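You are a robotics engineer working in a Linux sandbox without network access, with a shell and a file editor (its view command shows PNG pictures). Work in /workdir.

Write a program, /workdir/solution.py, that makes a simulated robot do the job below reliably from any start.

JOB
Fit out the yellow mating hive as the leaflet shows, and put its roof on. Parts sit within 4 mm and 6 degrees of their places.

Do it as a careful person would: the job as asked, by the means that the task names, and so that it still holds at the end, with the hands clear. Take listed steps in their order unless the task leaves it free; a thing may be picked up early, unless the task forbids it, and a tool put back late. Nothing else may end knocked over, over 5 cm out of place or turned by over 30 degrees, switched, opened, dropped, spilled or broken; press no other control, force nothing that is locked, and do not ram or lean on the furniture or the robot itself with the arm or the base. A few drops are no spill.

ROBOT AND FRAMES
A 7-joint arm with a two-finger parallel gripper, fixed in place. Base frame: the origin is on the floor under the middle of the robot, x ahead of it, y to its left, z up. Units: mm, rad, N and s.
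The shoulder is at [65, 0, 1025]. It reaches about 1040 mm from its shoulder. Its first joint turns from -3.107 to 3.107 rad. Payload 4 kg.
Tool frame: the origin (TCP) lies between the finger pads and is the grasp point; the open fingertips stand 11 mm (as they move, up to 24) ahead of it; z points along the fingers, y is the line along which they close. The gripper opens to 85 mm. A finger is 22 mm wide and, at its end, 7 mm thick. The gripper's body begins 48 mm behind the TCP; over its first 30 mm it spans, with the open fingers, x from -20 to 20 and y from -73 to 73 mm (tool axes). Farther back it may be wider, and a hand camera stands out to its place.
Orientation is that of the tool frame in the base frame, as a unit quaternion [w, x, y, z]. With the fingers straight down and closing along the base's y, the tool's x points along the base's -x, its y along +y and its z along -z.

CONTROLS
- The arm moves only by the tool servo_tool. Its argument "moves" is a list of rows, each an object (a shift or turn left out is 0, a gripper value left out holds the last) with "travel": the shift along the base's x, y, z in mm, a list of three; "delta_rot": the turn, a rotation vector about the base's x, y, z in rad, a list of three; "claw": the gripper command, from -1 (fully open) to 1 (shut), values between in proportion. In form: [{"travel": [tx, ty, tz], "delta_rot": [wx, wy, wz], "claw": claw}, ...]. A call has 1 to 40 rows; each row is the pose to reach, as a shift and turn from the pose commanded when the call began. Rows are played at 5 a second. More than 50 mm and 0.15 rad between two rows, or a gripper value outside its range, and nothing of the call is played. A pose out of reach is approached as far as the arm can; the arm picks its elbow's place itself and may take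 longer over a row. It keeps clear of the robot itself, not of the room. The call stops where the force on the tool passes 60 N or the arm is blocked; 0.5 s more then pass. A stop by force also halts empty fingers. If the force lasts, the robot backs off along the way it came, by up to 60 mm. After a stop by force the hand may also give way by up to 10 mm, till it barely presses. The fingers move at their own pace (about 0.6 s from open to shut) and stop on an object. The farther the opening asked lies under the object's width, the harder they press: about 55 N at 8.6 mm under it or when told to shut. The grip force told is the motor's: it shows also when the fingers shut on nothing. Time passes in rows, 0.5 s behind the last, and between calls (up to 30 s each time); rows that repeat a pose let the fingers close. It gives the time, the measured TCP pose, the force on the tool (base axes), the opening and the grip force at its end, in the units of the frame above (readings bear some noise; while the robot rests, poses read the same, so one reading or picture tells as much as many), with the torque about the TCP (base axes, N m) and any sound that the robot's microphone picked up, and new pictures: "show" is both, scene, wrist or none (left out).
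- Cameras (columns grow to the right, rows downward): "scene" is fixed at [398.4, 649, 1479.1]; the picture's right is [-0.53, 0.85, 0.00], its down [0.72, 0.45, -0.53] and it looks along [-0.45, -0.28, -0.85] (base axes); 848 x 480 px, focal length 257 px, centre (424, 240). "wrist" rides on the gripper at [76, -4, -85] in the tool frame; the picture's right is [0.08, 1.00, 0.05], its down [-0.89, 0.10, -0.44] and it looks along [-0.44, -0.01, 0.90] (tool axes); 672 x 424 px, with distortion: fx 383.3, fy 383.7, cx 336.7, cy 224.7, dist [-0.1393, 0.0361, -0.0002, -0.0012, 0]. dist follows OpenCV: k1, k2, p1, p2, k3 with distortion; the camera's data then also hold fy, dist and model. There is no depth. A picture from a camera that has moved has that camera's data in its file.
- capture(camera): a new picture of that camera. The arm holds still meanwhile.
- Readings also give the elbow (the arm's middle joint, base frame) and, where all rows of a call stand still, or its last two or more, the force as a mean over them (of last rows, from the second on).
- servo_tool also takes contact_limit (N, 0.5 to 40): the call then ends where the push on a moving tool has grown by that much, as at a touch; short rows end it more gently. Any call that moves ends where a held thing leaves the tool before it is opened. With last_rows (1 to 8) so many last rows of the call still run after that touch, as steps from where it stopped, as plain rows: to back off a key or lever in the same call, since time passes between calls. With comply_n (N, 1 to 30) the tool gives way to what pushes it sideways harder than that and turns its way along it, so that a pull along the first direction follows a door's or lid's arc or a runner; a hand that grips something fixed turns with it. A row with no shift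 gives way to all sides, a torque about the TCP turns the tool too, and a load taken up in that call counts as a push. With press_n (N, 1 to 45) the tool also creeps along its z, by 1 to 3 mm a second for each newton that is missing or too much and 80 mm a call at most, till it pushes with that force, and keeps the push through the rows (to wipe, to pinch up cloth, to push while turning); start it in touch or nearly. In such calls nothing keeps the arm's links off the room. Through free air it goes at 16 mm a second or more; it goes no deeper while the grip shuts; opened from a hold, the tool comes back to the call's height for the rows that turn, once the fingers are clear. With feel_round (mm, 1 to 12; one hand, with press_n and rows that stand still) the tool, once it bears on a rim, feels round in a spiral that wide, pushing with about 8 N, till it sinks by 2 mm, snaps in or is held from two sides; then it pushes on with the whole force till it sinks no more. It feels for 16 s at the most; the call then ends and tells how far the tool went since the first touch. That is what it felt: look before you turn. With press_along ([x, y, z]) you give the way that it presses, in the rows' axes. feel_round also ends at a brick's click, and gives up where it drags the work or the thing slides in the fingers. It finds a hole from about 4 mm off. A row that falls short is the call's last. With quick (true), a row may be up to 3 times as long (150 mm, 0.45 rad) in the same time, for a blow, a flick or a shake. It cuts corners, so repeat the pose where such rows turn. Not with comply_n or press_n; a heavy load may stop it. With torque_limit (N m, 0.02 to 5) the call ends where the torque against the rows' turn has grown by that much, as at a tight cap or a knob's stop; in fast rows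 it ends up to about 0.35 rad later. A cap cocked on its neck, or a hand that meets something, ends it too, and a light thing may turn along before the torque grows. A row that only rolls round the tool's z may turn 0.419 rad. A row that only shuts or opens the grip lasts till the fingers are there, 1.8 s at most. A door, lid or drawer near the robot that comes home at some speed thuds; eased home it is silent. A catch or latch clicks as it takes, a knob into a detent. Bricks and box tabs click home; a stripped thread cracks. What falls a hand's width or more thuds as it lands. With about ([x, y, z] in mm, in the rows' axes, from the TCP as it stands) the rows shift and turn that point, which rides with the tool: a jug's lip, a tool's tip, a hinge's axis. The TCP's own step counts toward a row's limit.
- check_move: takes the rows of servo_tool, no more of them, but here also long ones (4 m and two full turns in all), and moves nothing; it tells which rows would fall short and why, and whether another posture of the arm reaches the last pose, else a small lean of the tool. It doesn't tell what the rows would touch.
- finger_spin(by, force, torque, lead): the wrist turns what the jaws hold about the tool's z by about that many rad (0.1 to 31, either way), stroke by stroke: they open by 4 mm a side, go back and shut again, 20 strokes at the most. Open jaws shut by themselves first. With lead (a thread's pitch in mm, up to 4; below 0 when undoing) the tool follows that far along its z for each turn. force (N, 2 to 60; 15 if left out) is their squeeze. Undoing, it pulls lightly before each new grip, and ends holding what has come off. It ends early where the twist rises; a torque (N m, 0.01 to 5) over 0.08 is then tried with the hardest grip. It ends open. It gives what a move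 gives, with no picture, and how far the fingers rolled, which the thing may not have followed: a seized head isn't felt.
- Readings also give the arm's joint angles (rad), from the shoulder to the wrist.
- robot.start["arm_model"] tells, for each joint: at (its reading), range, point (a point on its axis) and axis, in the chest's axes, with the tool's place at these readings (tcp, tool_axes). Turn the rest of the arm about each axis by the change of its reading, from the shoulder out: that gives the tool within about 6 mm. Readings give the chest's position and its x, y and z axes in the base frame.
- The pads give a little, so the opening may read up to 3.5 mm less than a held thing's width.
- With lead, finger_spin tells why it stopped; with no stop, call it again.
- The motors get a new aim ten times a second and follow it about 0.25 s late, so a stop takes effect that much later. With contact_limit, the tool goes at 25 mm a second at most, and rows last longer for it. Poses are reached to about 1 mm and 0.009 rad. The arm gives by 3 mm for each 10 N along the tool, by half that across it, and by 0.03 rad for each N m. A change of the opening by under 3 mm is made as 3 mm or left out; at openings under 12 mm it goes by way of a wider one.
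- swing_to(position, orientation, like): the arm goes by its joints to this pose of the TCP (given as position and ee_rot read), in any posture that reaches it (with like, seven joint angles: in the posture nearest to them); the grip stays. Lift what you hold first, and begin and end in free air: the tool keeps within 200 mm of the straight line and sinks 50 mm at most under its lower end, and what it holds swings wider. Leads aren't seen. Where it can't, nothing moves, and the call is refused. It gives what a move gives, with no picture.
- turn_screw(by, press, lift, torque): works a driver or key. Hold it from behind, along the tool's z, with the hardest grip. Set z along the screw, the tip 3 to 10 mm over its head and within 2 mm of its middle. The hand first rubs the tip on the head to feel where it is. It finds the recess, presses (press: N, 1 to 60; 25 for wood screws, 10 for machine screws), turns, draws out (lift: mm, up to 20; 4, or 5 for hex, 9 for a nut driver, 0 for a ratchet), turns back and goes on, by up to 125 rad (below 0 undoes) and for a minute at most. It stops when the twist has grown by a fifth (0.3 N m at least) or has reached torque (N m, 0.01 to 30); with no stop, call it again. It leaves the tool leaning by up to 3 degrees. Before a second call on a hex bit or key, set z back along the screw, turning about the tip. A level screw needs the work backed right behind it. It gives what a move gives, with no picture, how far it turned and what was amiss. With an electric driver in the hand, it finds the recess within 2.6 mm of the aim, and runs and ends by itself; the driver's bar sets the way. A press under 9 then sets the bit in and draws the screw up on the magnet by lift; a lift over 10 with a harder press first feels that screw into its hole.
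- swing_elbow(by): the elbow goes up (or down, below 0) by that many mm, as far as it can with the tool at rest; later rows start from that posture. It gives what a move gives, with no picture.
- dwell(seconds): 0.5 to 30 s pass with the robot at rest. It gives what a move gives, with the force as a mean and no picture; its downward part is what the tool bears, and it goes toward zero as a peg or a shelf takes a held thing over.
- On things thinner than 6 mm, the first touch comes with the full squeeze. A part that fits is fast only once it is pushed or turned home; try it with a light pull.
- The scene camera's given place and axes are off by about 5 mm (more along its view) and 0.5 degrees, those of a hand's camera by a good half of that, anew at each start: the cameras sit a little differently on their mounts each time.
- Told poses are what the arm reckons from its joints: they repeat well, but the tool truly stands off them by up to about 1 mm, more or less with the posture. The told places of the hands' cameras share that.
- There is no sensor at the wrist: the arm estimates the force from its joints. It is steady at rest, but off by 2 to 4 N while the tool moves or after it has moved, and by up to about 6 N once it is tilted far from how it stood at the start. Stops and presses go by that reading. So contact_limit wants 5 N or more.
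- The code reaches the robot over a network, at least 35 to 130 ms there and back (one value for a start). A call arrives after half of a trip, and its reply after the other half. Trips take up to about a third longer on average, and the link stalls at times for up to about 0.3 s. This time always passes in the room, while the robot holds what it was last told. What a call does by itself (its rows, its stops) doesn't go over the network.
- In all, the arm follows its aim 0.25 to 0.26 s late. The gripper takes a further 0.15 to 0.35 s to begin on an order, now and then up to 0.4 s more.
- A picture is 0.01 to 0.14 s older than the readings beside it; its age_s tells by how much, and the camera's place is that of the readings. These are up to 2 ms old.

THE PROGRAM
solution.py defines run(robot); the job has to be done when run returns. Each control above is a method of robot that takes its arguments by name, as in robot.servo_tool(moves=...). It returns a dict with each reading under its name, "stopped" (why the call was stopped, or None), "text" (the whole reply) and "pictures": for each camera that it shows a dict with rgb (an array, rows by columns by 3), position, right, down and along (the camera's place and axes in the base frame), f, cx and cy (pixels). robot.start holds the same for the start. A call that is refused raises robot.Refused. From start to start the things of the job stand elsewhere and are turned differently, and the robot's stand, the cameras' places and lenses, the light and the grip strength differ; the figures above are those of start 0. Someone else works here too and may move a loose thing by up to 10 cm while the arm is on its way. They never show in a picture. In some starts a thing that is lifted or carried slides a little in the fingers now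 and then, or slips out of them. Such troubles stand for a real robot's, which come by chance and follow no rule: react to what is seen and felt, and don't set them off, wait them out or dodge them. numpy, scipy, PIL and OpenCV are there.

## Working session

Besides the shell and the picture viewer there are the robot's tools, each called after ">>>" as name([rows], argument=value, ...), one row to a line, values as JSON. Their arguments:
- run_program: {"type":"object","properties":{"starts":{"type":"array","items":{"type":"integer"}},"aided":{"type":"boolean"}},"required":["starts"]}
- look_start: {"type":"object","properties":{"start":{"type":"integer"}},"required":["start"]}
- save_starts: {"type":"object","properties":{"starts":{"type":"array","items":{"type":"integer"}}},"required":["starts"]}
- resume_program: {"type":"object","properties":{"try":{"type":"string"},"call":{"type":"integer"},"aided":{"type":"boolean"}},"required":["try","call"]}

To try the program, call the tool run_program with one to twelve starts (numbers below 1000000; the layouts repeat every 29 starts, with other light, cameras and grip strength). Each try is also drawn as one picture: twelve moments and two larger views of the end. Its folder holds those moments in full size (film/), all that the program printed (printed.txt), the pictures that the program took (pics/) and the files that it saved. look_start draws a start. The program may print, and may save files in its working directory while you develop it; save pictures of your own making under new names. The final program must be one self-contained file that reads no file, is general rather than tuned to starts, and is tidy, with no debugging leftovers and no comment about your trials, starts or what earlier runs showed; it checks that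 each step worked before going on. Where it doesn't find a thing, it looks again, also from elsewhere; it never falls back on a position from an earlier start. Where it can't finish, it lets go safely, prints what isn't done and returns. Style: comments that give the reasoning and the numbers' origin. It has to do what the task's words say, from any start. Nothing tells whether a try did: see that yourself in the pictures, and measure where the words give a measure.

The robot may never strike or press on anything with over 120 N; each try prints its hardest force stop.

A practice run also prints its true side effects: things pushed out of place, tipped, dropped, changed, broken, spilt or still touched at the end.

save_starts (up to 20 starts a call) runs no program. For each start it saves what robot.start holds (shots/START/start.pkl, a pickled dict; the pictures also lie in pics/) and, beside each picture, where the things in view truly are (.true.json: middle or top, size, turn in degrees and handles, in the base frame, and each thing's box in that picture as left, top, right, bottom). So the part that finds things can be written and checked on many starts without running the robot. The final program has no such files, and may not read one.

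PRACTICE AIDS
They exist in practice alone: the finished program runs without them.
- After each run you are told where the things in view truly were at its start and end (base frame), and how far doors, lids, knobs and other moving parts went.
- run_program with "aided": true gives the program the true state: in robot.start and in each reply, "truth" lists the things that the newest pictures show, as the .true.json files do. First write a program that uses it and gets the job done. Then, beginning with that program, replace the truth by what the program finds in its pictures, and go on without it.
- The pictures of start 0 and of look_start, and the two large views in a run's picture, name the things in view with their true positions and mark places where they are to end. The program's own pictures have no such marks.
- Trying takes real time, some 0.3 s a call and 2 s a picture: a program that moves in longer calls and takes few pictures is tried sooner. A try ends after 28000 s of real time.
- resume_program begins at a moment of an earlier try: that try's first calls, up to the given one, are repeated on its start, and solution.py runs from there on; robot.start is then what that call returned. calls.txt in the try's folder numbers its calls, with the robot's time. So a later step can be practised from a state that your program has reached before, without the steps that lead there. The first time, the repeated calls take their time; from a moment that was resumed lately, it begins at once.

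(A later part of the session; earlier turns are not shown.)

View /workdir/v/a.png

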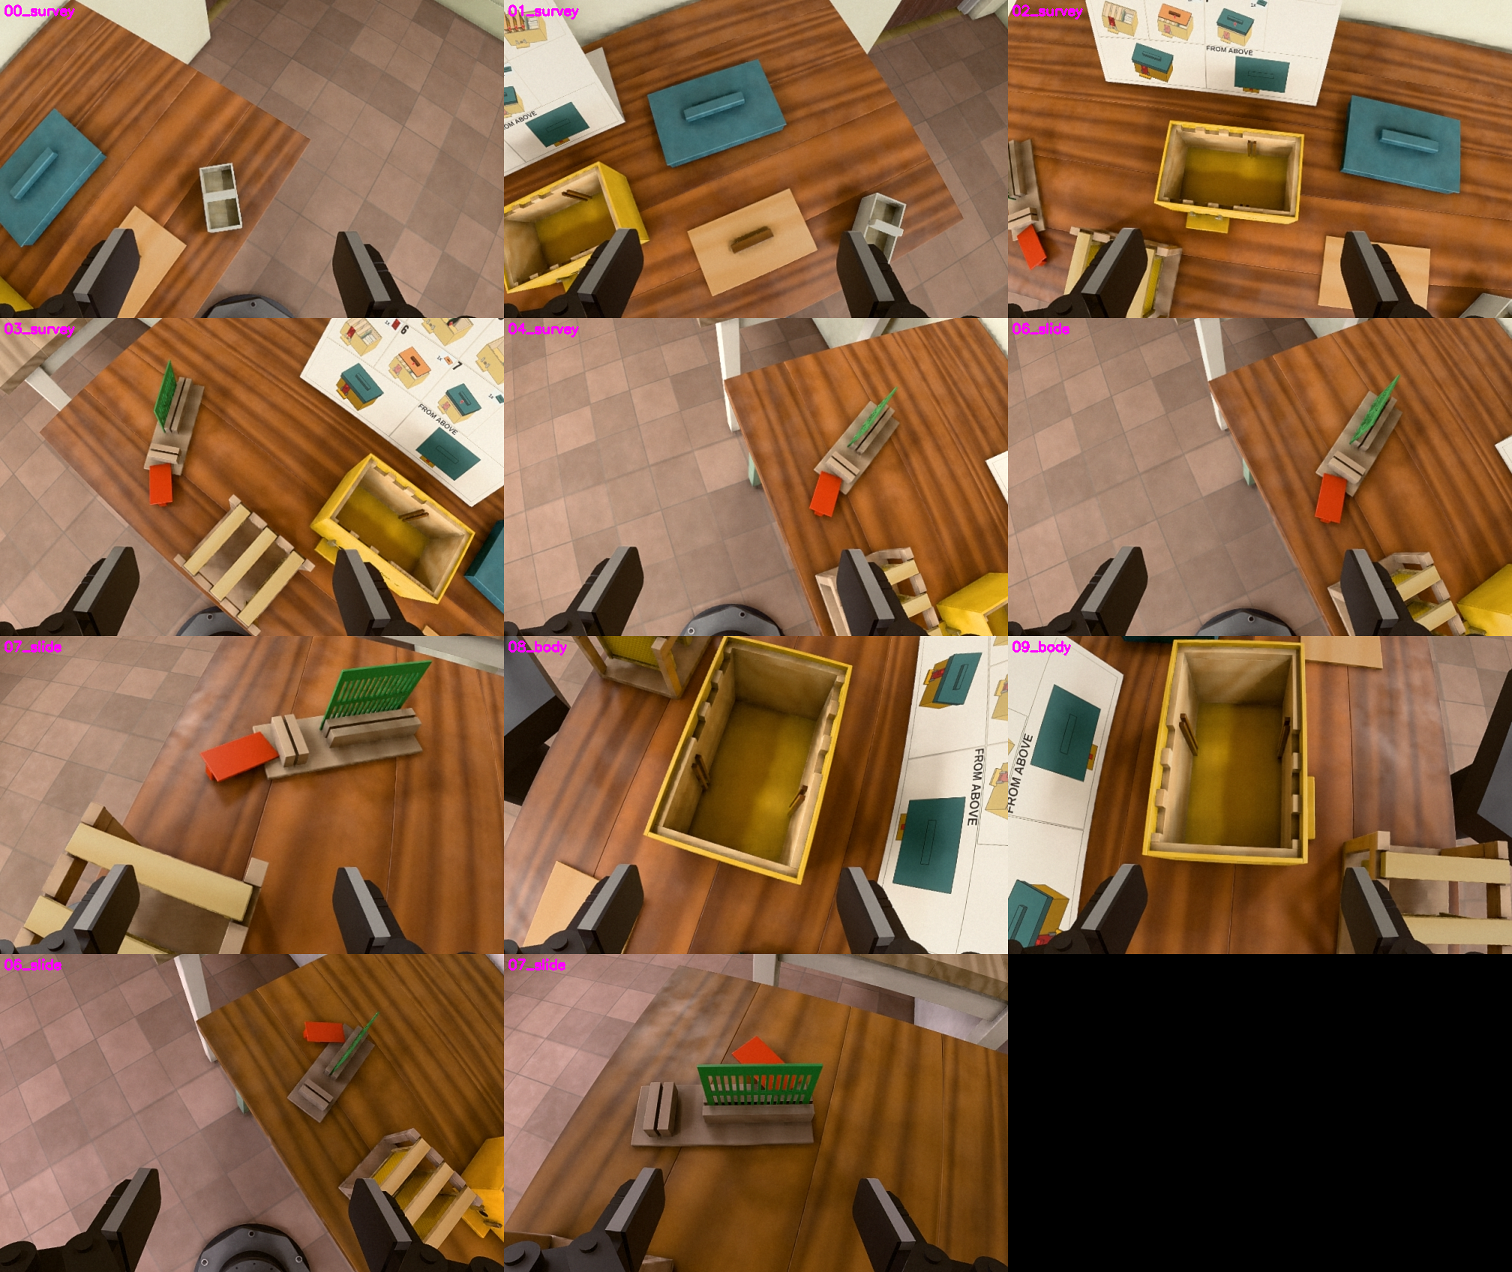

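```bash
cd /workdir && ls && ls src dev runs shots | head -120 && cat src/a_head.py src/b_shapes.py
```

```text
dev
pics
runs
shots
solution.py
src
start0
v
dev:
base.py
common.py
dims.py
hand.py
survey_tail.txt
tri.py
vis0.py

runs:
002_start1
004_start1
005_start1
006_start11
006_start18
007_start22
008_start0
009_start0
009_start3
010_start17
011_start0
011_start10
011_start15
011_start18

shots:
0
1
10
11
12
13
14
15
16
17
18
19
2
20
21
22
23
24
25
26
27
28
29
3
30
31
32
33
34
35
36
37
38
39
4
5
6
7
8
9

src:
a_head.py
b_shapes.py
e_arm.py
"""Fits out the mating hive in the leaflet's order: queen excluder, feeder, three frames,
entrance slide, crown board, roof.

Every thing is known as a union of boxes, and is located by fitting the edges of that shape to
the pictures. The same fits calibrate the cameras. Grips are chosen by checking candidates
against a model of the arm and the hand. Units are mm, rad, N and s; a pose is a 4 x 4 matrix.
"""
import itertools

import cv2
import numpy as np
from scipy.spatial.transform import Rotation

X, Y, Z = np.eye(3)


# ------------------------------------------------------------------------------------ poses

def unit(v):
    return v / np.maximum(np.linalg.norm(v, axis=-1, keepdims=True), 1e-9)


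def wrap(angle):
    return (angle + np.pi) % (2 * np.pi) - np.pi


def pose(place=(0, 0, 0), axes=np.eye(3)):
    T = np.eye(4)
    T[:3, :3], T[:3, 3] = axes, place
    return T


def turn(vector, about=(0, 0, 0)):
    """The pose that turns by a rotation vector about a point."""
    R = cv2.Rodrigues(np.asarray(vector, float))[0]
    return pose(about - R @ about, R)


def swing(a, b):
    """The least rotation vector that takes the direction a to the direction b."""
    return unit(np.cross(a, b)) * np.arccos(np.clip(unit(a) @ unit(b), -1, 1))


def inverse(T):
    return pose(-T[:3, :3].T @ T[:3, 3], T[:3, :3].T)


def apply(T, points):
    return np.asarray(points, float) @ T[:3, :3].T + T[:3, 3]


def difference(A, B):
    """Shift and rotation vector, in base axes, that lead from pose A to pose B."""
    return B[:3, 3] - A[:3, 3], Rotation.from_matrix(B[:3, :3] @ A[:3, :3].T).as_rotvec()


def moved(T, shift=(0, 0, 0), rotation=(0, 0, 0)):
    return pose(T[:3, 3] + shift, turn(rotation)[:3, :3] @ T[:3, :3])


def standing(place, yaw):
    return moved(pose(place), rotation=yaw * Z)


def yaw_of(T):
    return np.arctan2(T[1, 0], T[0, 0])


def level(angle):
    return np.array([np.cos(angle), np.sin(angle), 0])


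def square(axes):
    """The nearest true rotation: the robot tells axes rounded to four places."""
    U, _, V = np.linalg.svd(axes)
    return U @ V


# ----------------------------------------------------------------------------------- shapes

class Shape:
    """A union of boxes, each given as (x span, y span, z span[, material])."""

    def __init__(self, boxes):
        spans = np.sort(np.array([box[:3] for box in boxes], float), axis=2)
        self.lo, self.hi = spans[..., 0], spans[..., 1]
        self.material = np.array([box[3] if len(box) > 3 else 0 for box in boxes])
        self.corners = np.array([c for box in spans for c in itertools.product(*box)])
        self.middle = (self.lo.min(0) + self.hi.max(0)) / 2
        self.radius = np.linalg.norm(self.corners - self.middle, axis=1).max()

    def hides(self, eye, points):
        """Which of the points lie behind the shape, seen from the eye."""
        rays = points - eye
        rays = np.where(abs(rays) < 1e-9, 1e-9, rays)[:, None]
        a, b = (self.lo - eye) / rays, (self.hi - eye) / rays
        enter, leave = np.minimum(a, b).max(2), np.maximum(a, b).min(2)
        return ((enter < leave) & (enter < 1) & (leave > 0)).any(1)


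class Model(Shape):
    """A shape with points, some 5 mm apart, on those edges that can show in a picture."""

    def __init__(self, boxes):
        super().__init__(boxes)
        samples = {}
        for (lo, hi), a, i, j in itertools.product(zip(self.lo, self.hi), range(3), (0, 1), (0, 1)):
            along, u, v = np.roll(np.eye(3), -a, axis=0)
            start = lo + (hi - lo) * (i * u + j * v)
            u, v = u * (2 * i - 1), v * (2 * j - 1)
            quarters = np.array([-u - v, u - v, u + v, v - u])
            count = int((hi[a] - lo[a]) / 5) + 1
            for step in (np.arange(count) + 0.5) / count:
                point = start + step * (hi - lo) * along
                probes = (point + 0.05 * quarters)[:, None]
                inside = ((probes > self.lo) & (probes < self.hi)).all(2)
                filled = inside.any(1)
                flush = filled.sum() == 2 and np.ptp(self.material[inside.argmax(1)][filled]) == 0
                if not (flush or filled.all()):
                    samples[tuple(point.round(1))] = (
                        point, along, u, v, unit(quarters[~filled].sum(0)), filled.sum() == 1)
        # u and v are the normals of the two faces that meet at the edge.
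        self.points, self.along, self.u, self.v, self.out, self.convex = map(
            np.array, zip(*samples.values()))


def span(half, middle=0):
    return middle - half, middle + half


# The kit's measures were taken from close pictures, and are given for its largest size. All of
# it comes at one common size between 0.92 and 1, which the program measures. Each origin lies
# in the middle of the thing's underside. The hive's x points to the feeder's end, and its
# entrance is on the side of -y.
RIM, LEDGE, NOTCH, FLOOR = 116, 110, 100, 10          # heights in the hive
NOTCHES, GROOVE, ENTRANCE = (-80, -40, 0), 28, -40    # places along the hive
WALL, GUIDE_GAP, GUIDE_TOP = 69.6, 4.6, 45            # the outer wall and the slide's guides
SLOT_FLOOR, SLOT_TOP, SHORT_SLOT = 6, 28, -70         # the slotted block
SIDES = (-1, 1)


def hive_boxes():
    boxes = [(span(112), span(WALL), (0, FLOOR)),
             (span(40, ENTRANCE), (-WALL, -WALL - 30), (0, FLOOR))]
    ends = [-100] + [x + s * 12 for x in NOTCHES for s in SIDES] + [100]
    lip = -WALL - GUIDE_GAP
    for s in SIDES:
        lining = (s * 57.5, s * 65.5)
        boxes += [((s * 108, s * 112), span(WALL), (FLOOR, RIM)),
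                  (span(108), (s * 65.5, s * WALL), (FLOOR, RIM)),
                  ((s * 100, s * 108), span(65.5), (FLOOR, LEDGE), 1),
                  (span(100), lining, (FLOOR, NOTCH), 1),
                  (span(2.4, ENTRANCE + s * 25.8), (-WALL, lip), (FLOOR, GUIDE_TOP), 2),
                  (span(5.1, ENTRANCE + s * 23.1), (lip, lip - 3.3), (FLOOR, GUIDE_TOP), 2)]
        boxes += [(ends[i:i + 2], lining, (NOTCH, LEDGE), 1) for i in (0, 2, 4, 6)]
        boxes += [(span(2.5, GROOVE + k * 5), (s * 51.5, s * 57.5), (FLOOR, 92), 2) for k in SIDES]
    return boxes


def stand_boxes():
    boxes = [(span(85), span(69.5), (0, 8))]
    for s in SIDES:
        rail = (s * 57.5, s * 69.5)
        boxes += [(span(7, k * 78), rail, (8, 86)) for k in SIDES] + [(span(85), rail, (86, 99))]
        boxes += [(x, rail, (99, 104)) for x in ((-85, -68), (-42, -13), (13, 42), (68, 85))]
    return boxes


MODELS = {
    'hive': Model(hive_boxes()),
    'stand': Model(stand_boxes()),
    'block': Model([(span(40), span(105), (0, SLOT_FLOOR))]
                   + [(span(6.2, s * 7.95), (-19.5, 104.5), (SLOT_FLOOR, SLOT_TOP)) for s in SIDES]
                   + [(span(30), span(6.2, SHORT_SLOT + s * 7.95), (SLOT_FLOOR, SLOT_TOP))
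                      for s in SIDES]),
    'excluder': Model([(span(1.5), span(56), (0, 97))]),
    'feeder': Model([(span(29), span(55), (0, 27)), (span(26), span(6), (27, 91.7))]
                    + [(span(1.5, s * 27.5), span(55), (27, 70)) for s in SIDES]
                    + [(span(26), span(1.5, s * 53.5), (27, 70)) for s in SIDES]),
    'frame': Model([(span(11), span(64.5), (78, 88)), (span(8), span(53), (0, 5)),
                    (span(1), span(47), (5, 78), 1)]
                   + [(span(8), span(3, s * 50), (5, 78)) for s in SIDES]),
    'slide': Model([(span(22), span(1.5), (0, 84)), (span(8), (-17.5, -1.5), (64, 80))]),
    'crown board': Model([(span(106.5), span(64), (0, 4.8)), (span(39.7), span(8), (4.8, 18.8), 1)]),
    'roof': Model([(span(119), span(76.5), (0, 34)), (span(122), span(79.5), (34, 35)),
                   (span(60), span(11), (35, 52.5))]),
}

PAD, PAD_THICK, PAD_LONG, WIDEST = 11, 7, 38, 85      # a finger pad (half width), the opening


def tip_ahead(opening):
    """How far the fingertips stand ahead of the TCP: they swing on 57 mm links, from the given
    11 mm when open to 24 mm when shut."""
    return min(24.0, np.sqrt(57 ** 2 - (opening / 2 - 5) ** 2) - 32)


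def hand_shape(opening, lens, pads=True):
    """The hand in the tool's frame: given measures, and beyond them what the scene camera shows."""
    tip, half = tip_ahead(opening), opening / 2
    boxes = [(span(20), span(max(half + 31, 66)), (-92, tip - 62)),       # finger links
             (span(39), span(44), (-125, -78)), (span(46), span(46), (-350, -125)),
             ((-64, -39), span(18), (-130, -80)),                          # plug
             (span(48), (46, 84), (-200, -130)),                           # sensor housing
             ((39, lens[0] + 26), span(17, lens[1]), (-135, lens[2] - 12)),
             (span(20, lens[0]), span(17, lens[1]), (lens[2] - 12, lens[2] + 7))]   # camera
    for s in SIDES:
        boxes.append((span(20), (s * max(half - 15, 0), s * (half + 34)), (tip - 62, tip - PAD_LONG)))
        if pads:
            boxes += [(span(PAD), (s * half, s * (half + PAD_THICK)), (tip - 19, tip)),
                      (span(PAD), (s * half, s * (half + 11)), (tip - PAD_LONG, tip - 19))]
    return Shape(boxes)
```

```bash
cd /workdir && cat src/e_arm.py && cat dev/common.py dev/vis0.py
```

```text
# -------------------------------------------------------------------------------------- arm

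class Trouble(Exception):
    """A step did not work; the message tells what was seen or felt."""


DOWNWARD = np.diag([1.0, -1, -1])     # fingers down, the camera on the side of +x


class Arm:
    """Moves the tool, and tells which poses are in reach with the elbow up."""

    def __init__(self, robot):
        self.robot = robot
        self.read(robot.start)
        self.aim = self.T
        model = robot.start['arm_model']
        chest = pose(robot.start['chest position'], np.array(robot.start['chest axes']).T)
        joints = apply(chest, model['point'])
        self.shoulder = np.append(joints[0][:2], joints[1][2])
        self.upper = np.linalg.norm(joints[3] - joints[1])
        self.lower = np.linalg.norm(joints[5] - joints[3])
        self.hand = np.linalg.norm(apply(chest, model['tcp']) - joints[5])
        self.limits = np.array(model['range'])[:, 1]
        self.stretch = self.upper + self.lower - 12    # leaves the elbow bent by 0.35 rad

    def read(self, reply):
        self.reply = reply
        self.T = pose(reply['position'], Rotation.from_quat(np.roll(reply['ee_rot'], -1)).as_matrix())
        self.opening = reply['grip_width']
        self.force = np.array(reply['force'])

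    def bearing(self, place):
        return np.arctan2(place[1] - self.shoulder[1], place[0] - self.shoulder[0])

    def wrist(self, T):
        return T[:3, 3] - self.hand * T[:3, 2] - self.shoulder

    def posture(self, T):
        """The elbow at its highest (from the shoulder), and the wrist's bend and roll with it."""
        wrist = self.wrist(T)
        far = min(np.linalg.norm(wrist), self.upper + self.lower - 0.1)
        ahead = unit(wrist)
        part = (far ** 2 + self.upper ** 2 - self.lower ** 2) / (2 * far)
        elbow = part * ahead + np.sqrt(max(self.upper ** 2 - part ** 2, 0)) * unit(Z - ahead[2] * ahead)
        forearm = unit(wrist - elbow) @ T[:3, :3]
        return elbow, np.arccos(forearm[2]), np.arctan2(forearm[1], forearm[0])

    def slack(self, T):
        """How far a pose is from the arm's nearest limit, in mm (0.01 rad count as 1 mm); below
        0 it is out of reach. A straight wrist counts as a limit, as the joints flip there."""
        wrist = self.wrist(T)
        _, bend, roll = self.posture(T)
        return min(self.stretch - np.linalg.norm(wrist), np.linalg.norm(wrist) - 290,
                   np.linalg.norm(wrist[:2]) - 170, 100 * (self.limits[5] - 0.08 - bend),
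                   100 * (bend - 0.3), 100 * (self.limits[6] - 0.3 - abs(roll)))

    def drawn_in(self, T):
        """The pose, drawn level toward the shoulder as far as the arm's reach asks for."""
        for _ in range(60):
            wrist = self.wrist(T)
            if np.linalg.norm(wrist) <= self.stretch and self.posture(T)[1] <= self.limits[5] - 0.08:
                break
            T = moved(T, -5 * unit(wrist * [1, 1, 0]))
        return T

    def arc(self, A, B):
        """Poses from A to B round the shoulder, turning the way that the last joint allows."""
        def polar(T):
            bearing = self.bearing(T[:3, 3])
            R = turn(-bearing * Z)[:3, :3] @ T[:3, :3]
            lean = swing(-Z, R[:, 2])
            roll = self.posture(T)[2]
            spin = roll + wrap(yaw_of(turn(-lean)[:3, :3] @ R) - roll)
            return np.array([bearing, np.linalg.norm(T[:2, 3] - self.shoulder[:2]), T[2, 3], spin, *lean])

        a, b = polar(A), polar(B)
        d = b - a
        far = np.linalg.norm([d[0] * max(a[1], b[1]), d[1], d[2]])
        count = int(max(far / 42, (abs(d[0] + d[3]) + np.linalg.norm(d[4:])) / 0.12)) + 1
        return [standing(self.shoulder * [1, 1, 0], p[0]) @ pose((p[1], 0, p[2])) @ turn(p[4:])
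                @ turn(p[3] * Z) @ pose(axes=DOWNWARD) for p in np.linspace(a, b, count + 1)[1:]]

    def play(self, poses, opening=None, **options):
        """One call of servo_tool. Tells whether it ran to its end."""
        rows = [dict(zip(('travel', 'delta_rot'), (v.tolist() for v in difference(self.aim, T))))
                for T in poses]
        if opening is not None:
            rows[0]['claw'] = float(np.clip(1 - 2 * opening / WIDEST, -1, 1))
        self.read(self.robot.servo_tool(moves=rows, **options))
        shift, rotation = difference(self.T, poses[-1])
        done = not self.reply['stopped'] and np.linalg.norm(shift) < 5 and np.linalg.norm(rotation) < 0.04
        self.aim = poses[-1] if done else self.T
        return done

    def follow(self, poses, opening=None, pace=45):
        """Goes through the poses in straight lines, by at most pace mm a row."""
        rows = []
        for A, B in zip([self.aim] + poses, poses):
            shift, rotation = difference(A, B)
            count = int(max(np.linalg.norm(shift) / pace, np.linalg.norm(rotation) / 0.14)) + 1
            rows += [moved(A, shift * k / count, rotation * k / count) for k in range(1, count + 1)]
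        for first in range(0, len(rows), 40):
            if not self.play(rows[first:first + 40], opening):
                raise Trouble(self.reply['stopped'] or 'the arm fell short of its aim')

    def raise_elbow(self):
        """The arm lets its elbow drift sideways, which costs the wrist some of its range."""
        sunk = self.shoulder[2] + self.posture(self.T)[0][2] - self.reply['elbow'][2]
        if sunk > 25:
            self.read(self.robot.swing_elbow(by=float(sunk)))
            self.aim = self.T

import pickle, json, numpy as np, cv2, os
def load(s): return pickle.load(open(f'/workdir/shots/{s}/start.pkl','rb'))
def truth(s):
    out=[];seen=set()
    for c in ('scene','wrist'):
        for t in json.load(open(f'/workdir/shots/{s}/pics/000_{c}.true.json'))['things']:
            k=(t['name'],tuple(t['centre']))
            if k not in seen: seen.add(k); t['cam']=c; out.append(t)
    return out
def save(name,rgb): cv2.imwrite('/workdir/v/'+name, np.ascontiguousarray(rgb[...,::-1]) if rgb.ndim==3 else rgb)
def grid(ims,n):
    ims=list(ims)
    while len(ims)%n: ims.append(np.zeros_like(ims[0]))
    return np.vstack([np.hstack(ims[i:i+n]) for i in range(0,len(ims),n)])
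import glob
def pk(run): return [dict(pickle.load(open(f,'rb')),name=os.path.basename(f)[:-4]) for f in sorted(glob.glob(f'/workdir/runs/{run}*/*.pkl'))]
def up(im,k): return cv2.resize(im,None,fx=k,fy=k,interpolation=cv2.INTER_CUBIC)
def gam(im,g=0.75): return (255*(im/255.)**g).astype(np.uint8)
def lab(im,t):
    im=np.ascontiguousarray(im).copy(); cv2.putText(im,str(t),(5,20),0,0.6,(255,0,255),2); return im
exec(open('/workdir/src/a_head.py').read())
class Shape:
    def __init__(self, boxes, spacing=5.0):
        spans = np.sort(np.array([b[:3] for b in boxes], float), axis=2)
        self.lo, self.hi = spans[..., 0], spans[..., 1]
        self.stuff = np.array([b[3] if len(b) > 3 else 0 for b in boxes])
        rows = {}
        for bi,(lo, hi) in enumerate(zip(self.lo, self.hi)):
            for a, i, j in itertools.product(range(3), (0, 1), (0, 1)):
                b, c = (a + 1) % 3, (a + 2) % 3
                n = max(1, int(round((hi[a] - lo[a]) / spacing + 0.5)))
                for t in (np.arange(n) + 0.5) / n:
                    f = np.zeros(3); f[[a, b, c]] = t, i, j
                    p = lo + f * (hi - lo)
                    u, v = np.eye(3)[b] * (2 * i - 1), np.eye(3)[c] * (2 * j - 1)
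                    sides = np.array([-u - v, u - v, u + v, v - u])
                    q = p + 0.05 * sides
                    ins = ((q[:, None] > self.lo) & (q[:, None] < self.hi)).all(2)
                    full = ins.any(1)
                    kinds = set(self.stuff[ins.argmax(1)][full])
                    if full.all() or (full.sum() == 2 and len(kinds) == 1): continue
                    rows[tuple(np.round(p, 1))] = (p, np.eye(3)[a], unit(sides[~full].sum(0)), u, v, full.sum() == 1, bi, f)
        self.points, self.along, self.out, self.u, self.v, self.convex, self.bi, self.frac = map(np.array, zip(*rows.values()))
def blocked(origin, points, lo, hi):
    d = points - origin
    d = np.where(abs(d) < 1e-9, 1e-9, d)[:, None]
    a, b = (lo - origin) / d, (hi - origin) / d
    near, far = np.minimum(a, b).max(2), np.maximum(a, b).min(2)
    return ((near < far) & (near < 1) & (far > 0)).any(1)
class View:
    def __init__(self, pic):
        self.rgb = pic['rgb']; self.name=pic.get('name')
        self.told = pose(pic['position'], square(np.column_stack([pic['right'], pic['down'], pic['along']])))
        self.T = self.told
        self.f = np.array([pic['f'], pic.get('fy', pic['f'])]); self.c = np.array([pic['cx'], pic['cy']])
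        self.dist = np.array(pic.get('dist', np.zeros(5)), float)
        self.im = cv2.GaussianBlur(np.log(self.rgb.astype(np.float32) + 25), (0, 0), 0.6)
        self.wrist='dist' in pic
        if 'q' in pic: q=pic['q']; self.tool=pose(pic['tcp'],Rotation.from_quat(list(q[1:])+[q[0]]).as_matrix())
    def project(self, points):
        p = apply(inverse(self.T), points)
        z = np.maximum(p[..., 2], 1)
        x, y = p[..., 0] / z, p[..., 1] / z
        k1, k2, p1, p2, k3 = self.dist
        r = np.minimum(x * x + y * y, 3.5)
        return np.stack([x * k + 2 * p1 * x * y + p2 * (r + 2 * x * x), y * k + p1 * (r + 2 * y * y) + 2 * p2 * x * y], -1) * self.f + self.c
def sample(im,px):
    s=px.shape[:-1]; q=px.reshape(len(px),-1,2).astype(np.float32)
    return cv2.remap(im,q,None,cv2.INTER_CUBIC,borderMode=cv2.BORDER_REPLICATE).reshape(s+im.shape[2:])
GL=np.array([[-13,41,-30],[-21,20,-70],[-13,-66,-30],[-21,-76,-70]]);GH=np.array([[13,66,13],[21,76,-22],[13,-41,13],[21,-20,-22]])
def visible(v,sh,T,others):
    P=apply(T,sh.points); px=v.project(P); h,w=v.rgb.shape[:2]
    ok=(px>4).all(1)&(px<[w-5,h-5]).all(1)&(apply(inverse(v.T),P)[:,2]>30)
    Q=apply(T,sh.points+0.3*sh.out); o=v.T[:3,3]
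    for s2,T2 in others: ok[ok]&=~blocked(apply(inverse(T2),o),apply(inverse(T2),Q[ok]),s2.lo,s2.hi)
    ok[ok]&=~blocked(apply(inverse(v.tool),o),apply(inverse(v.tool),Q[ok]),GL,GH)
    return ok,P,px
def match(v,sh,T,others,R):
    ok,P,px=visible(v,sh,T,others); idx=np.nonzero(ok)[0]
    if len(idx)<5: return None
    P=P[ok];px=px[ok]
    J=np.stack([(v.project(P+0.1*e)-px)*10 for e in np.eye(3)],-1)
    t=unit(np.einsum('nij,nj->ni',J,sh.along[ok]@T[:3,:3].T)); n=t[:,::-1]*[-1,1]
    s=np.arange(-R-1,R+1.01,0.5)
    prof=sample(v.im,px[:,None,None]+s[None,:,None,None]*n[:,None,None]+np.array([-1.5,0,1.5])[None,None,:,None]*t[:,None,None]).mean(2)
    g=np.linalg.norm(prof[:,2:]-prof[:,:-2],axis=2); s=s[1:-1]
    a,b,c=g[:,:-2],g[:,1:-1],g[:,2:]; pkk=(b>a)&(b>=c)
    pos=s[1:-1]+0.25*(a-c)/np.minimum(a-2*b+c,-1e-9)
    sc=np.where(pkk,b*np.exp(-0.5*(s[1:-1]/(0.6*R))**2),0); k=sc.argmax(1); r=np.arange(len(k))
    w=np.where(pkk[r,k],b[r,k]**2/(b[r,k]**2+0.08**2),0)
    d=apply(inverse(T),v.T[:3,3])-sh.points[ok]
    sil=sh.convex[ok]&((d*sh.u[ok]).sum(1)*(d*sh.v[ok]).sum(1)<0)
    return dict(idx=idx,P=P,g=np.einsum('ni,nij->nj',n,J),r=np.where(w>0,pos[r,k],0),w=w*np.where(sil,1,0.5),n=n,px=px,sil=sil)
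```

```bash
cd /workdir && cat dev/dims.py && tail -120 solution.py
```

```text
from common import *
from vis0 import *
import sys
PM=(-1,1)
def hive(L=105,W=65.5,H=109,rim=4,l=93.5,w=54,h=104.5,fl=11,nz=94,n0=0,np_=38,nw=11.7,rx=25,rg=2.3,rt=4,rd=5,rh=84,bx=-38,bw=37.5,bd=27,bh=8,gw=21.7,gt=4,gd=4.3,gl=3,gi=5,gh=41):
    B=[((-L,L),(-W,W),(0,fl))]
    for s in PM:
        B+=[((s*(L-rim),s*L),(-W,W),(fl,H)),((rim-L,L-rim),(s*(W-rim),s*W),(fl,H)),((s*l,s*(L-rim)),(rim-W,W-rim),(fl,h),1),((-l,l),(s*w,s*(W-rim)),(fl,nz),1)]
        xs=[-l,n0-2*np_-nw,n0-2*np_+nw,n0-np_-nw,n0-np_+nw,n0-nw,n0+nw,l]
        B+=[(xs[i:i+2],(s*w,s*(W-rim)),(nz,h),1) for i in (0,2,4,6)]
        B+=[((rx+k*rg,rx+k*(rg+rt)),(s*w,s*(w-rd)),(fl,rh),2) for k in PM]
        B+=[((bx+s*gw,bx+s*(gw+gt)),(-W,-W-gd),(bh,gh),3),((bx+s*(gw-gi),bx+s*(gw+gt)),(-W-gd-gl,-W-gd),(bh,gh),3)]
    return B+[((bx-bw,bx+bw),(-W-bd,-W),(0,bh))]
def frame(a=10.3,L=60.5,t=9.5,sa=8,so=48.5,st=5,H=82,bt=4):
    return [((-a,a),(-L,L),(-t,0)),((-sa,sa),(-so,so),(-H,-H+bt)),((-1,1),(st-so,so-st),(bt-H,-t),1)]+[((-sa,sa),(s*so,s*(so-st)),(bt-H,-t)) for s in PM]
def stand(L=79.5,W=65,b=6,p=10,pw=12,r0=82,r1=93,H=97,pitch=51.5,nw=12,tw=12):
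    B=[((-L,L),(-W,W),(0,b))]
    for s in PM:
        B+=[((k*L,k*(L-p)),(s*W,s*(W-pw)),(b,r0)) for k in PM]+[((-L,L),(s*W,s*(W-pw)),(r0,r1))]
        xs=[-L,-pitch-nw,-pitch+nw,-nw,nw,pitch-nw,pitch+nw,L]
        B+=[(xs[i:i+2],(s*W,s*(W-tw)),(r1,H)) for i in (0,2,4,6)]
    return B
def block(a=37.3,L=98.5,b=6,H=26,g=2.4,t=10.5,y0=-17,y1=98.4,sy=-65,sg=2.3,st=10.5,sa=27.8):
    return [((-a,a),(-L,L),(0,b))]+[((s*g,s*(g+t)),(y0,y1),(b,H)) for s in PM]+[((-sa,sa),(sy+s*sg,sy+s*(sg+st)),(b,H)) for s in PM]
def excl(t=1.5,L=52.5,H=91): return [((-t,t),(-L,L),(0,H))]
def feeder(a=27,L=51.5,H=66,t=2.5,f=25,ht=5.2,hh=86,ha=24.49):
    return [((-a,a),(-L,L),(0,f)),((-ha,ha),(-ht,ht),(f,hh))]+[((s*a,s*(a-t)),(-L,L),(f,H)) for s in PM]+[((t-a,a-t),(s*L,s*(L-t)),(f,H)) for s in PM]
def crown(L=99.7,W=60,t=4,l=35,w=8,H=18): return [((-L,L),(-W,W),(0,t)),((-l,l),(-w,w),(t,H),1)]
def roof(L=114,W=74.5,h=34,t=4,sl=111,sw=71.5,l=55,w=10,H=50): return [((-L,L),(-W,W),(h-t,h)),((-sl,sl),(-sw,sw),(0,h-t)),((-l,l),(-w,w),(h,H))]
def slide(a=20.6,t=1.5,H=79,k=8,kh=15,k0=60,k1=76): return [((-a,a),(-t,t),(0,H)),((-k,k),(-t-kh,-t),(k0,k1))]
import inspect
F=dict(hive=hive,frame=frame,stand=stand,block=block,excl=excl,feeder=feeder,crown=crown,roof=roof,slide=slide)
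D={k:{n:float(p.default) for n,p in inspect.signature(f).parameters.items()} for k,f in F.items()}
D0={k:dict(v) for k,v in D.items()}
def solve(V,B,sched,intr=False,dsig=1.5):
    mount=np.zeros(6); jit=np.zeros((len(V),6)); dz=0; bd=np.zeros((len(B),6)); di=np.zeros(4)
    f0=[v.f.copy() for v in V]; c0=[v.c.copy() for v in V]
    keys=[(k,n) for k in D if k in [b[0] for b in B] for n in D[k]]
    for R,free in sched:
        S={k:Shape(F[k](**D[k]),4) for k in set(b[0] for b in B)}
        dP={}
        for k,n in keys:
            d=dict(D[k]); d[n]+=0.01; sp=np.sort(np.array([b[:3] for b in F[k](**d)],float),axis=2); s=S[k]
            dP[k,n]=(sp[s.bi,:,0]+s.frac*(sp[s.bi,:,1]-sp[s.bi,:,0])-s.points)*100
        o1=6;o2=o1+6*len(V);o3=o2+6*len(B);o4=o3+1;o5=o4+4;N=o5+len(keys)
        A=[];r=[];w=[];info=[]
        Ts=[moved(b[1],bd[i,:3]+dz*Z,bd[i,3:]) for i,b in enumerate(B)]
        for vi,v in enumerate(V):
            v.T=moved(v.told@moved(pose(),mount[:3],mount[3:]),jit[vi,:3],jit[vi,3:]); v.f=f0[vi]*(1+di[0]); v.c=c0[vi]+di[1:3]
            oth=[(S[b[0]],Ts[i]) for i,b in enumerate(B) if b[3](vi)]
            for bi,b in enumerate(B):
                if not b[3](vi): continue
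                m=match(v,S[b[0]],Ts[bi],oth,R)
                if m is None: continue
                g=m['g'];a=np.zeros((len(g),N)); cam=-np.hstack([g,np.cross(m['P']-v.T[:3,3],g)])
                a[:,:3]=cam[:,:3]@v.T[:3,:3];a[:,3:6]=cam[:,3:]@v.T[:3,:3];a[:,o1+6*vi:o1+6*vi+6]=cam
                a[:,o2+6*bi:o2+6*bi+6]=np.hstack([g,np.cross(m['P']-Ts[bi][:3,3],g)]);a[:,o3]=g[:,2]
                a[:,o4]=((m['px']-v.c)*m['n']).sum(1);a[:,o4+1:o4+3]=m['n']
                gl=g@Ts[bi][:3,:3]
                a[:,o4+3]=-(gl*S[b[0]].out[m['idx']]).sum(1)*S[b[0]].convex[m['idx']]
                for j,(k,n) in enumerate(keys):
                    if k==b[0]: a[:,o5+j]=(gl*dP[k,n][m['idx']]).sum(1)
                A.append(a);r.append(m['r']-a[:,o4+3]*di[3]);w.append(m['w'])
        A=np.vstack(A);r=np.concatenate(r);w=np.concatenate(w)
        x=np.concatenate([mount,jit.ravel(),bd.ravel(),[dz],di,[D[k][n]-D0[k][n] for k,n in keys]])
        sig=np.concatenate([[3]*3+[.006]*3,([.4]*3+[.001]*3)*len(V),np.concatenate([b[2] for b in B]),[.5],[.01,3,3,.5] if intr else [1e-6]*3+[.5],[dsig if free else 1e-3]*len(keys)])
        dx=np.zeros(N)
        for it in range(6):
            e=r-A@dx; ww=w/(1+(e/(R/4))**2)**2/(max(R/2,1))**2
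            H=(A.T*ww)@A+np.diag(sig**-2); dx=np.linalg.solve(H,A.T@(ww*r)-x/sig**2)
        x+=dx; mount=x[:6];jit=x[o1:o2].reshape(-1,6);bd=x[o2:o3].reshape(-1,6);dz=x[o3];di=x[o4:o5]
        for j,(k,n) in enumerate(keys): D[k][n]=D0[k][n]+x[o5+j]
    sd=np.sqrt(np.diag(np.linalg.inv(H)))
    np.set_printoptions(suppress=True,precision=2,linewidth=200)
    print('med',np.median(abs(e[w>.4])),'mount',mount*[1,1,1,1e3,1e3,1e3],'dz',round(dz,2),'intr',di*[100,1,1,1],'jit',jit.std(0)*[1,1,1,1e3,1e3,1e3])
    for k in S: print(k,' '.join('%s=%.2f%s'%(n,D[k][n],'?' if sd[o5+keys.index((k,n))]>.4 else '') for n in D[k]))
    print([(b[0],bd[i]*[1,1,1,57,57,57]) for i,b in enumerate(B)])
    return S,Ts
def overlay(v,vi,B,S,Ts,k=2):
    im=up(gam(v.rgb),k); oth=[(S[b[0]],Ts[i]) for i,b in enumerate(B) if b[3](vi)]
    for s,T in oth:
        ok,P,px=visible(v,s,T,oth)
        for q in px[ok]: cv2.circle(im,tuple(np.round(((q+.5)*k-.5)*16).astype(int).tolist()),16,(0,0,255),-1,cv2.LINE_AA,4)
    return im
flat=[3,3,1e-3,1e-5,1e-5,.02]; al=lambda i:True
def st(x,y,z,yaw,off=(0,0,0)): return standing((x,y,z),np.radians(yaw))@pose(off)
if __name__=='__main__':
    V=[View(p) for p in pk('006_start11') if 'scene' not in p['name']]
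    for v in V: v.c=v.c+float(sys.argv[1])
    B=[('hive',st(418,238,739,-58,(0,13.5,0)),flat,lambda i:i<3),('hive',st(444,255,739,-58,(0,13.5,0)),flat,lambda i:i>=3),('stand',st(380,508,739,-31),flat,al),('block',st(231,586,739,-35),flat,al),
     ('excl',st(255,618,745,-35),[2,2,.5,.02,.02,.02],al),('feeder',st(767,-41,739,108),flat,al),('crown',st(636,76,739,-33),flat,al),('roof',st(598,386,739,-50),flat,al)]
    B+=[('frame',st(x,y,842,149),[2,2,1,1e-5,1e-5,.02],al) for x,y in ((336,535),(380,508),(424,481))]
    S,Ts=solve(V,B,[(8,0),(6,0),(4,0),(3,0),(3,1),(3,1),(2,1),(2,1),(2,1),(1.5,1)],intr=len(sys.argv)>2)
    save('a.png',grid([overlay(V[i],i,B,S,Ts,1.3) for i in (2,3,9,10,11,15)],2))

    def bearing(self, place):
        return np.arctan2(place[1] - self.shoulder[1], place[0] - self.shoulder[0])

    def wrist(self, T):
        return T[:3, 3] - self.hand * T[:3, 2] - self.shoulder

    def posture(self, T):
        """The elbow at its highest (from the shoulder), and the wrist's bend and roll with it."""
        wrist = self.wrist(T)
        far = min(np.linalg.norm(wrist), self.upper + self.lower - 0.1)
        ahead = unit(wrist)
        part = (far ** 2 + self.upper ** 2 - self.lower ** 2) / (2 * far)
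        elbow = part * ahead + np.sqrt(max(self.upper ** 2 - part ** 2, 0)) * unit(Z - ahead[2] * ahead)
        forearm = unit(wrist - elbow) @ T[:3, :3]
        return elbow, np.arccos(forearm[2]), np.arctan2(forearm[1], forearm[0])

    def slack(self, T):
        """How far a pose is from the arm's nearest limit, in mm (0.01 rad count as 1 mm); below
        0 it is out of reach. A straight wrist counts as a limit, as the joints flip there."""
        wrist = self.wrist(T)
        _, bend, roll = self.posture(T)
        return min(self.stretch - np.linalg.norm(wrist), np.linalg.norm(wrist) - 290,
                   np.linalg.norm(wrist[:2]) - 170, 100 * (self.limits[5] - 0.08 - bend),
                   100 * (bend - 0.3), 100 * (self.limits[6] - 0.3 - abs(roll)))

    def drawn_in(self, T):
        """The pose, drawn level toward the shoulder as far as the arm's reach asks for."""
        for _ in range(60):
            wrist = self.wrist(T)
            if np.linalg.norm(wrist) <= self.stretch and self.posture(T)[1] <= self.limits[5] - 0.08:
                break
            T = moved(T, -5 * unit(wrist * [1, 1, 0]))
        return T

    def arc(self, A, B):
        """Poses from A to B round the shoulder, turning the way that the last joint allows."""
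        def polar(T):
            bearing = self.bearing(T[:3, 3])
            R = turn(-bearing * Z)[:3, :3] @ T[:3, :3]
            lean = swing(-Z, R[:, 2])
            roll = self.posture(T)[2]
            spin = roll + wrap(yaw_of(turn(-lean)[:3, :3] @ R) - roll)
            return np.array([bearing, np.linalg.norm(T[:2, 3] - self.shoulder[:2]), T[2, 3], spin, *lean])

        a, b = polar(A), polar(B)
        d = b - a
        far = np.linalg.norm([d[0] * max(a[1], b[1]), d[1], d[2]])
        count = int(max(far / 42, (abs(d[0] + d[3]) + np.linalg.norm(d[4:])) / 0.12)) + 1
        return [standing(self.shoulder * [1, 1, 0], p[0]) @ pose((p[1], 0, p[2])) @ turn(p[4:])
                @ turn(p[3] * Z) @ pose(axes=DOWNWARD) for p in np.linspace(a, b, count + 1)[1:]]

    def play(self, poses, opening=None, **options):
        """One call of servo_tool. Tells whether it ran to its end."""
        rows = [dict(zip(('travel', 'delta_rot'), (v.tolist() for v in difference(self.aim, T))))
                for T in poses]
        if opening is not None:
            rows[0]['claw'] = float(np.clip(1 - 2 * opening / WIDEST, -1, 1))
        self.read(self.robot.servo_tool(moves=rows, **options))
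        shift, rotation = difference(self.T, poses[-1])
        done = not self.reply['stopped'] and np.linalg.norm(shift) < 5 and np.linalg.norm(rotation) < 0.04
        self.aim = poses[-1] if done else self.T
        return done

    def follow(self, poses, opening=None, pace=45):
        """Goes through the poses in straight lines, by at most pace mm a row."""
        rows = []
        for A, B in zip([self.aim] + poses, poses):
            shift, rotation = difference(A, B)
            count = int(max(np.linalg.norm(shift) / pace, np.linalg.norm(rotation) / 0.14)) + 1
            rows += [moved(A, shift * k / count, rotation * k / count) for k in range(1, count + 1)]
        for first in range(0, len(rows), 40):
            if not self.play(rows[first:first + 40], opening):
                raise Trouble(self.reply['stopped'] or 'the arm fell short of its aim')

    def raise_elbow(self):
        """The arm lets its elbow drift sideways, which costs the wrist some of its range."""
        sunk = self.shoulder[2] + self.posture(self.T)[0][2] - self.reply['elbow'][2]
        if sunk > 25:
            self.read(self.robot.swing_elbow(by=float(sunk)))
            self.aim = self.T

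import pickle
def run(robot):
    log=open('log.txt','w')
    a=Arm(robot); w=robot.start['pictures']['wrist']
    mount=inverse(a.T)@pose(w['position'],square(np.column_stack([w['right'],w['down'],w['along']])))
    n=[0]
    def snap(name,cam='wrist'):
        r=robot.capture(camera=cam); d=dict(r['pictures'][cam]); d['truth']=r.get('truth'); d['tcp']=a.reply['position']; d['q']=a.reply['ee_rot']; d['grip']=a.opening
        pickle.dump(d,open(f'{n[0]:02d}_{name}.pkl','wb')); n[0]+=1
        return r['truth']
    gaze=mount[:3,:3]@unit(np.array([0,-.13,1]))
    def cam(eye,d,head):
        T=turn(swing(-Z,d))@turn(head*Z)@pose(axes=DOWNWARD)@turn(swing(gaze,Z))
        return moved(T,eye-T[:3,:3]@mount[:3,3])
    def go(T):
        for k in range(3):
            try: a.follow([a.drawn_in(P) for P in a.arc(a.aim,T)]); break
            except Trouble as e:
                print('trouble',e,[l for l in a.reply['text'].split('\n') if 'row' in l],file=log)
                if k==0: a.read(robot.swing_elbow(by=-30.)); a.aim=a.T; print(a.reply['joint angles'],file=log)
                else: a.play([moved(a.T,40*level(a.bearing(a.T[:3,3]))-20*Z)])
        el,b,r=a.posture(a.T)
        print(np.round(T[:3,3]),round(a.slack(T)),a.reply['joint angles'],round(b,2),round(r,2),round(el[2]+1025-a.reply['elbow'][2]),a.reply['time'],file=log,flush=True)
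    TT={}
    for b in np.radians([-25,7,39,71,103]):
        go(cam(a.shoulder+420*level(b)+250*Z,level(b)*.42-Z,b))
        for t in snap('survey'): TT[t['name']]=np.array(t['centre'])
    snap('scene','scene')
    for name,dist,opts in (('entrance slide',260,((-.9,.7),(.9,.7))),('hive body',310,((1.7,.4),(0,.3),(-1.7,.4)))):
      if name not in TT: continue
      c=TT[name]; b=a.bearing(c)
      for spin,pitch in opts:
        for k in range(40):
            d=unit(level(b+spin)*pitch-Z+level(b)*.05*k); T=cam(c-dist*d,d,b+spin)
            T=moved(T,-d*max(0,(900-T[2,3])/-d[2]))
            if a.slack(T)>0: break
        else: print('none',name,spin,file=log); continue
        go(T); snap(name.split()[-1])
```

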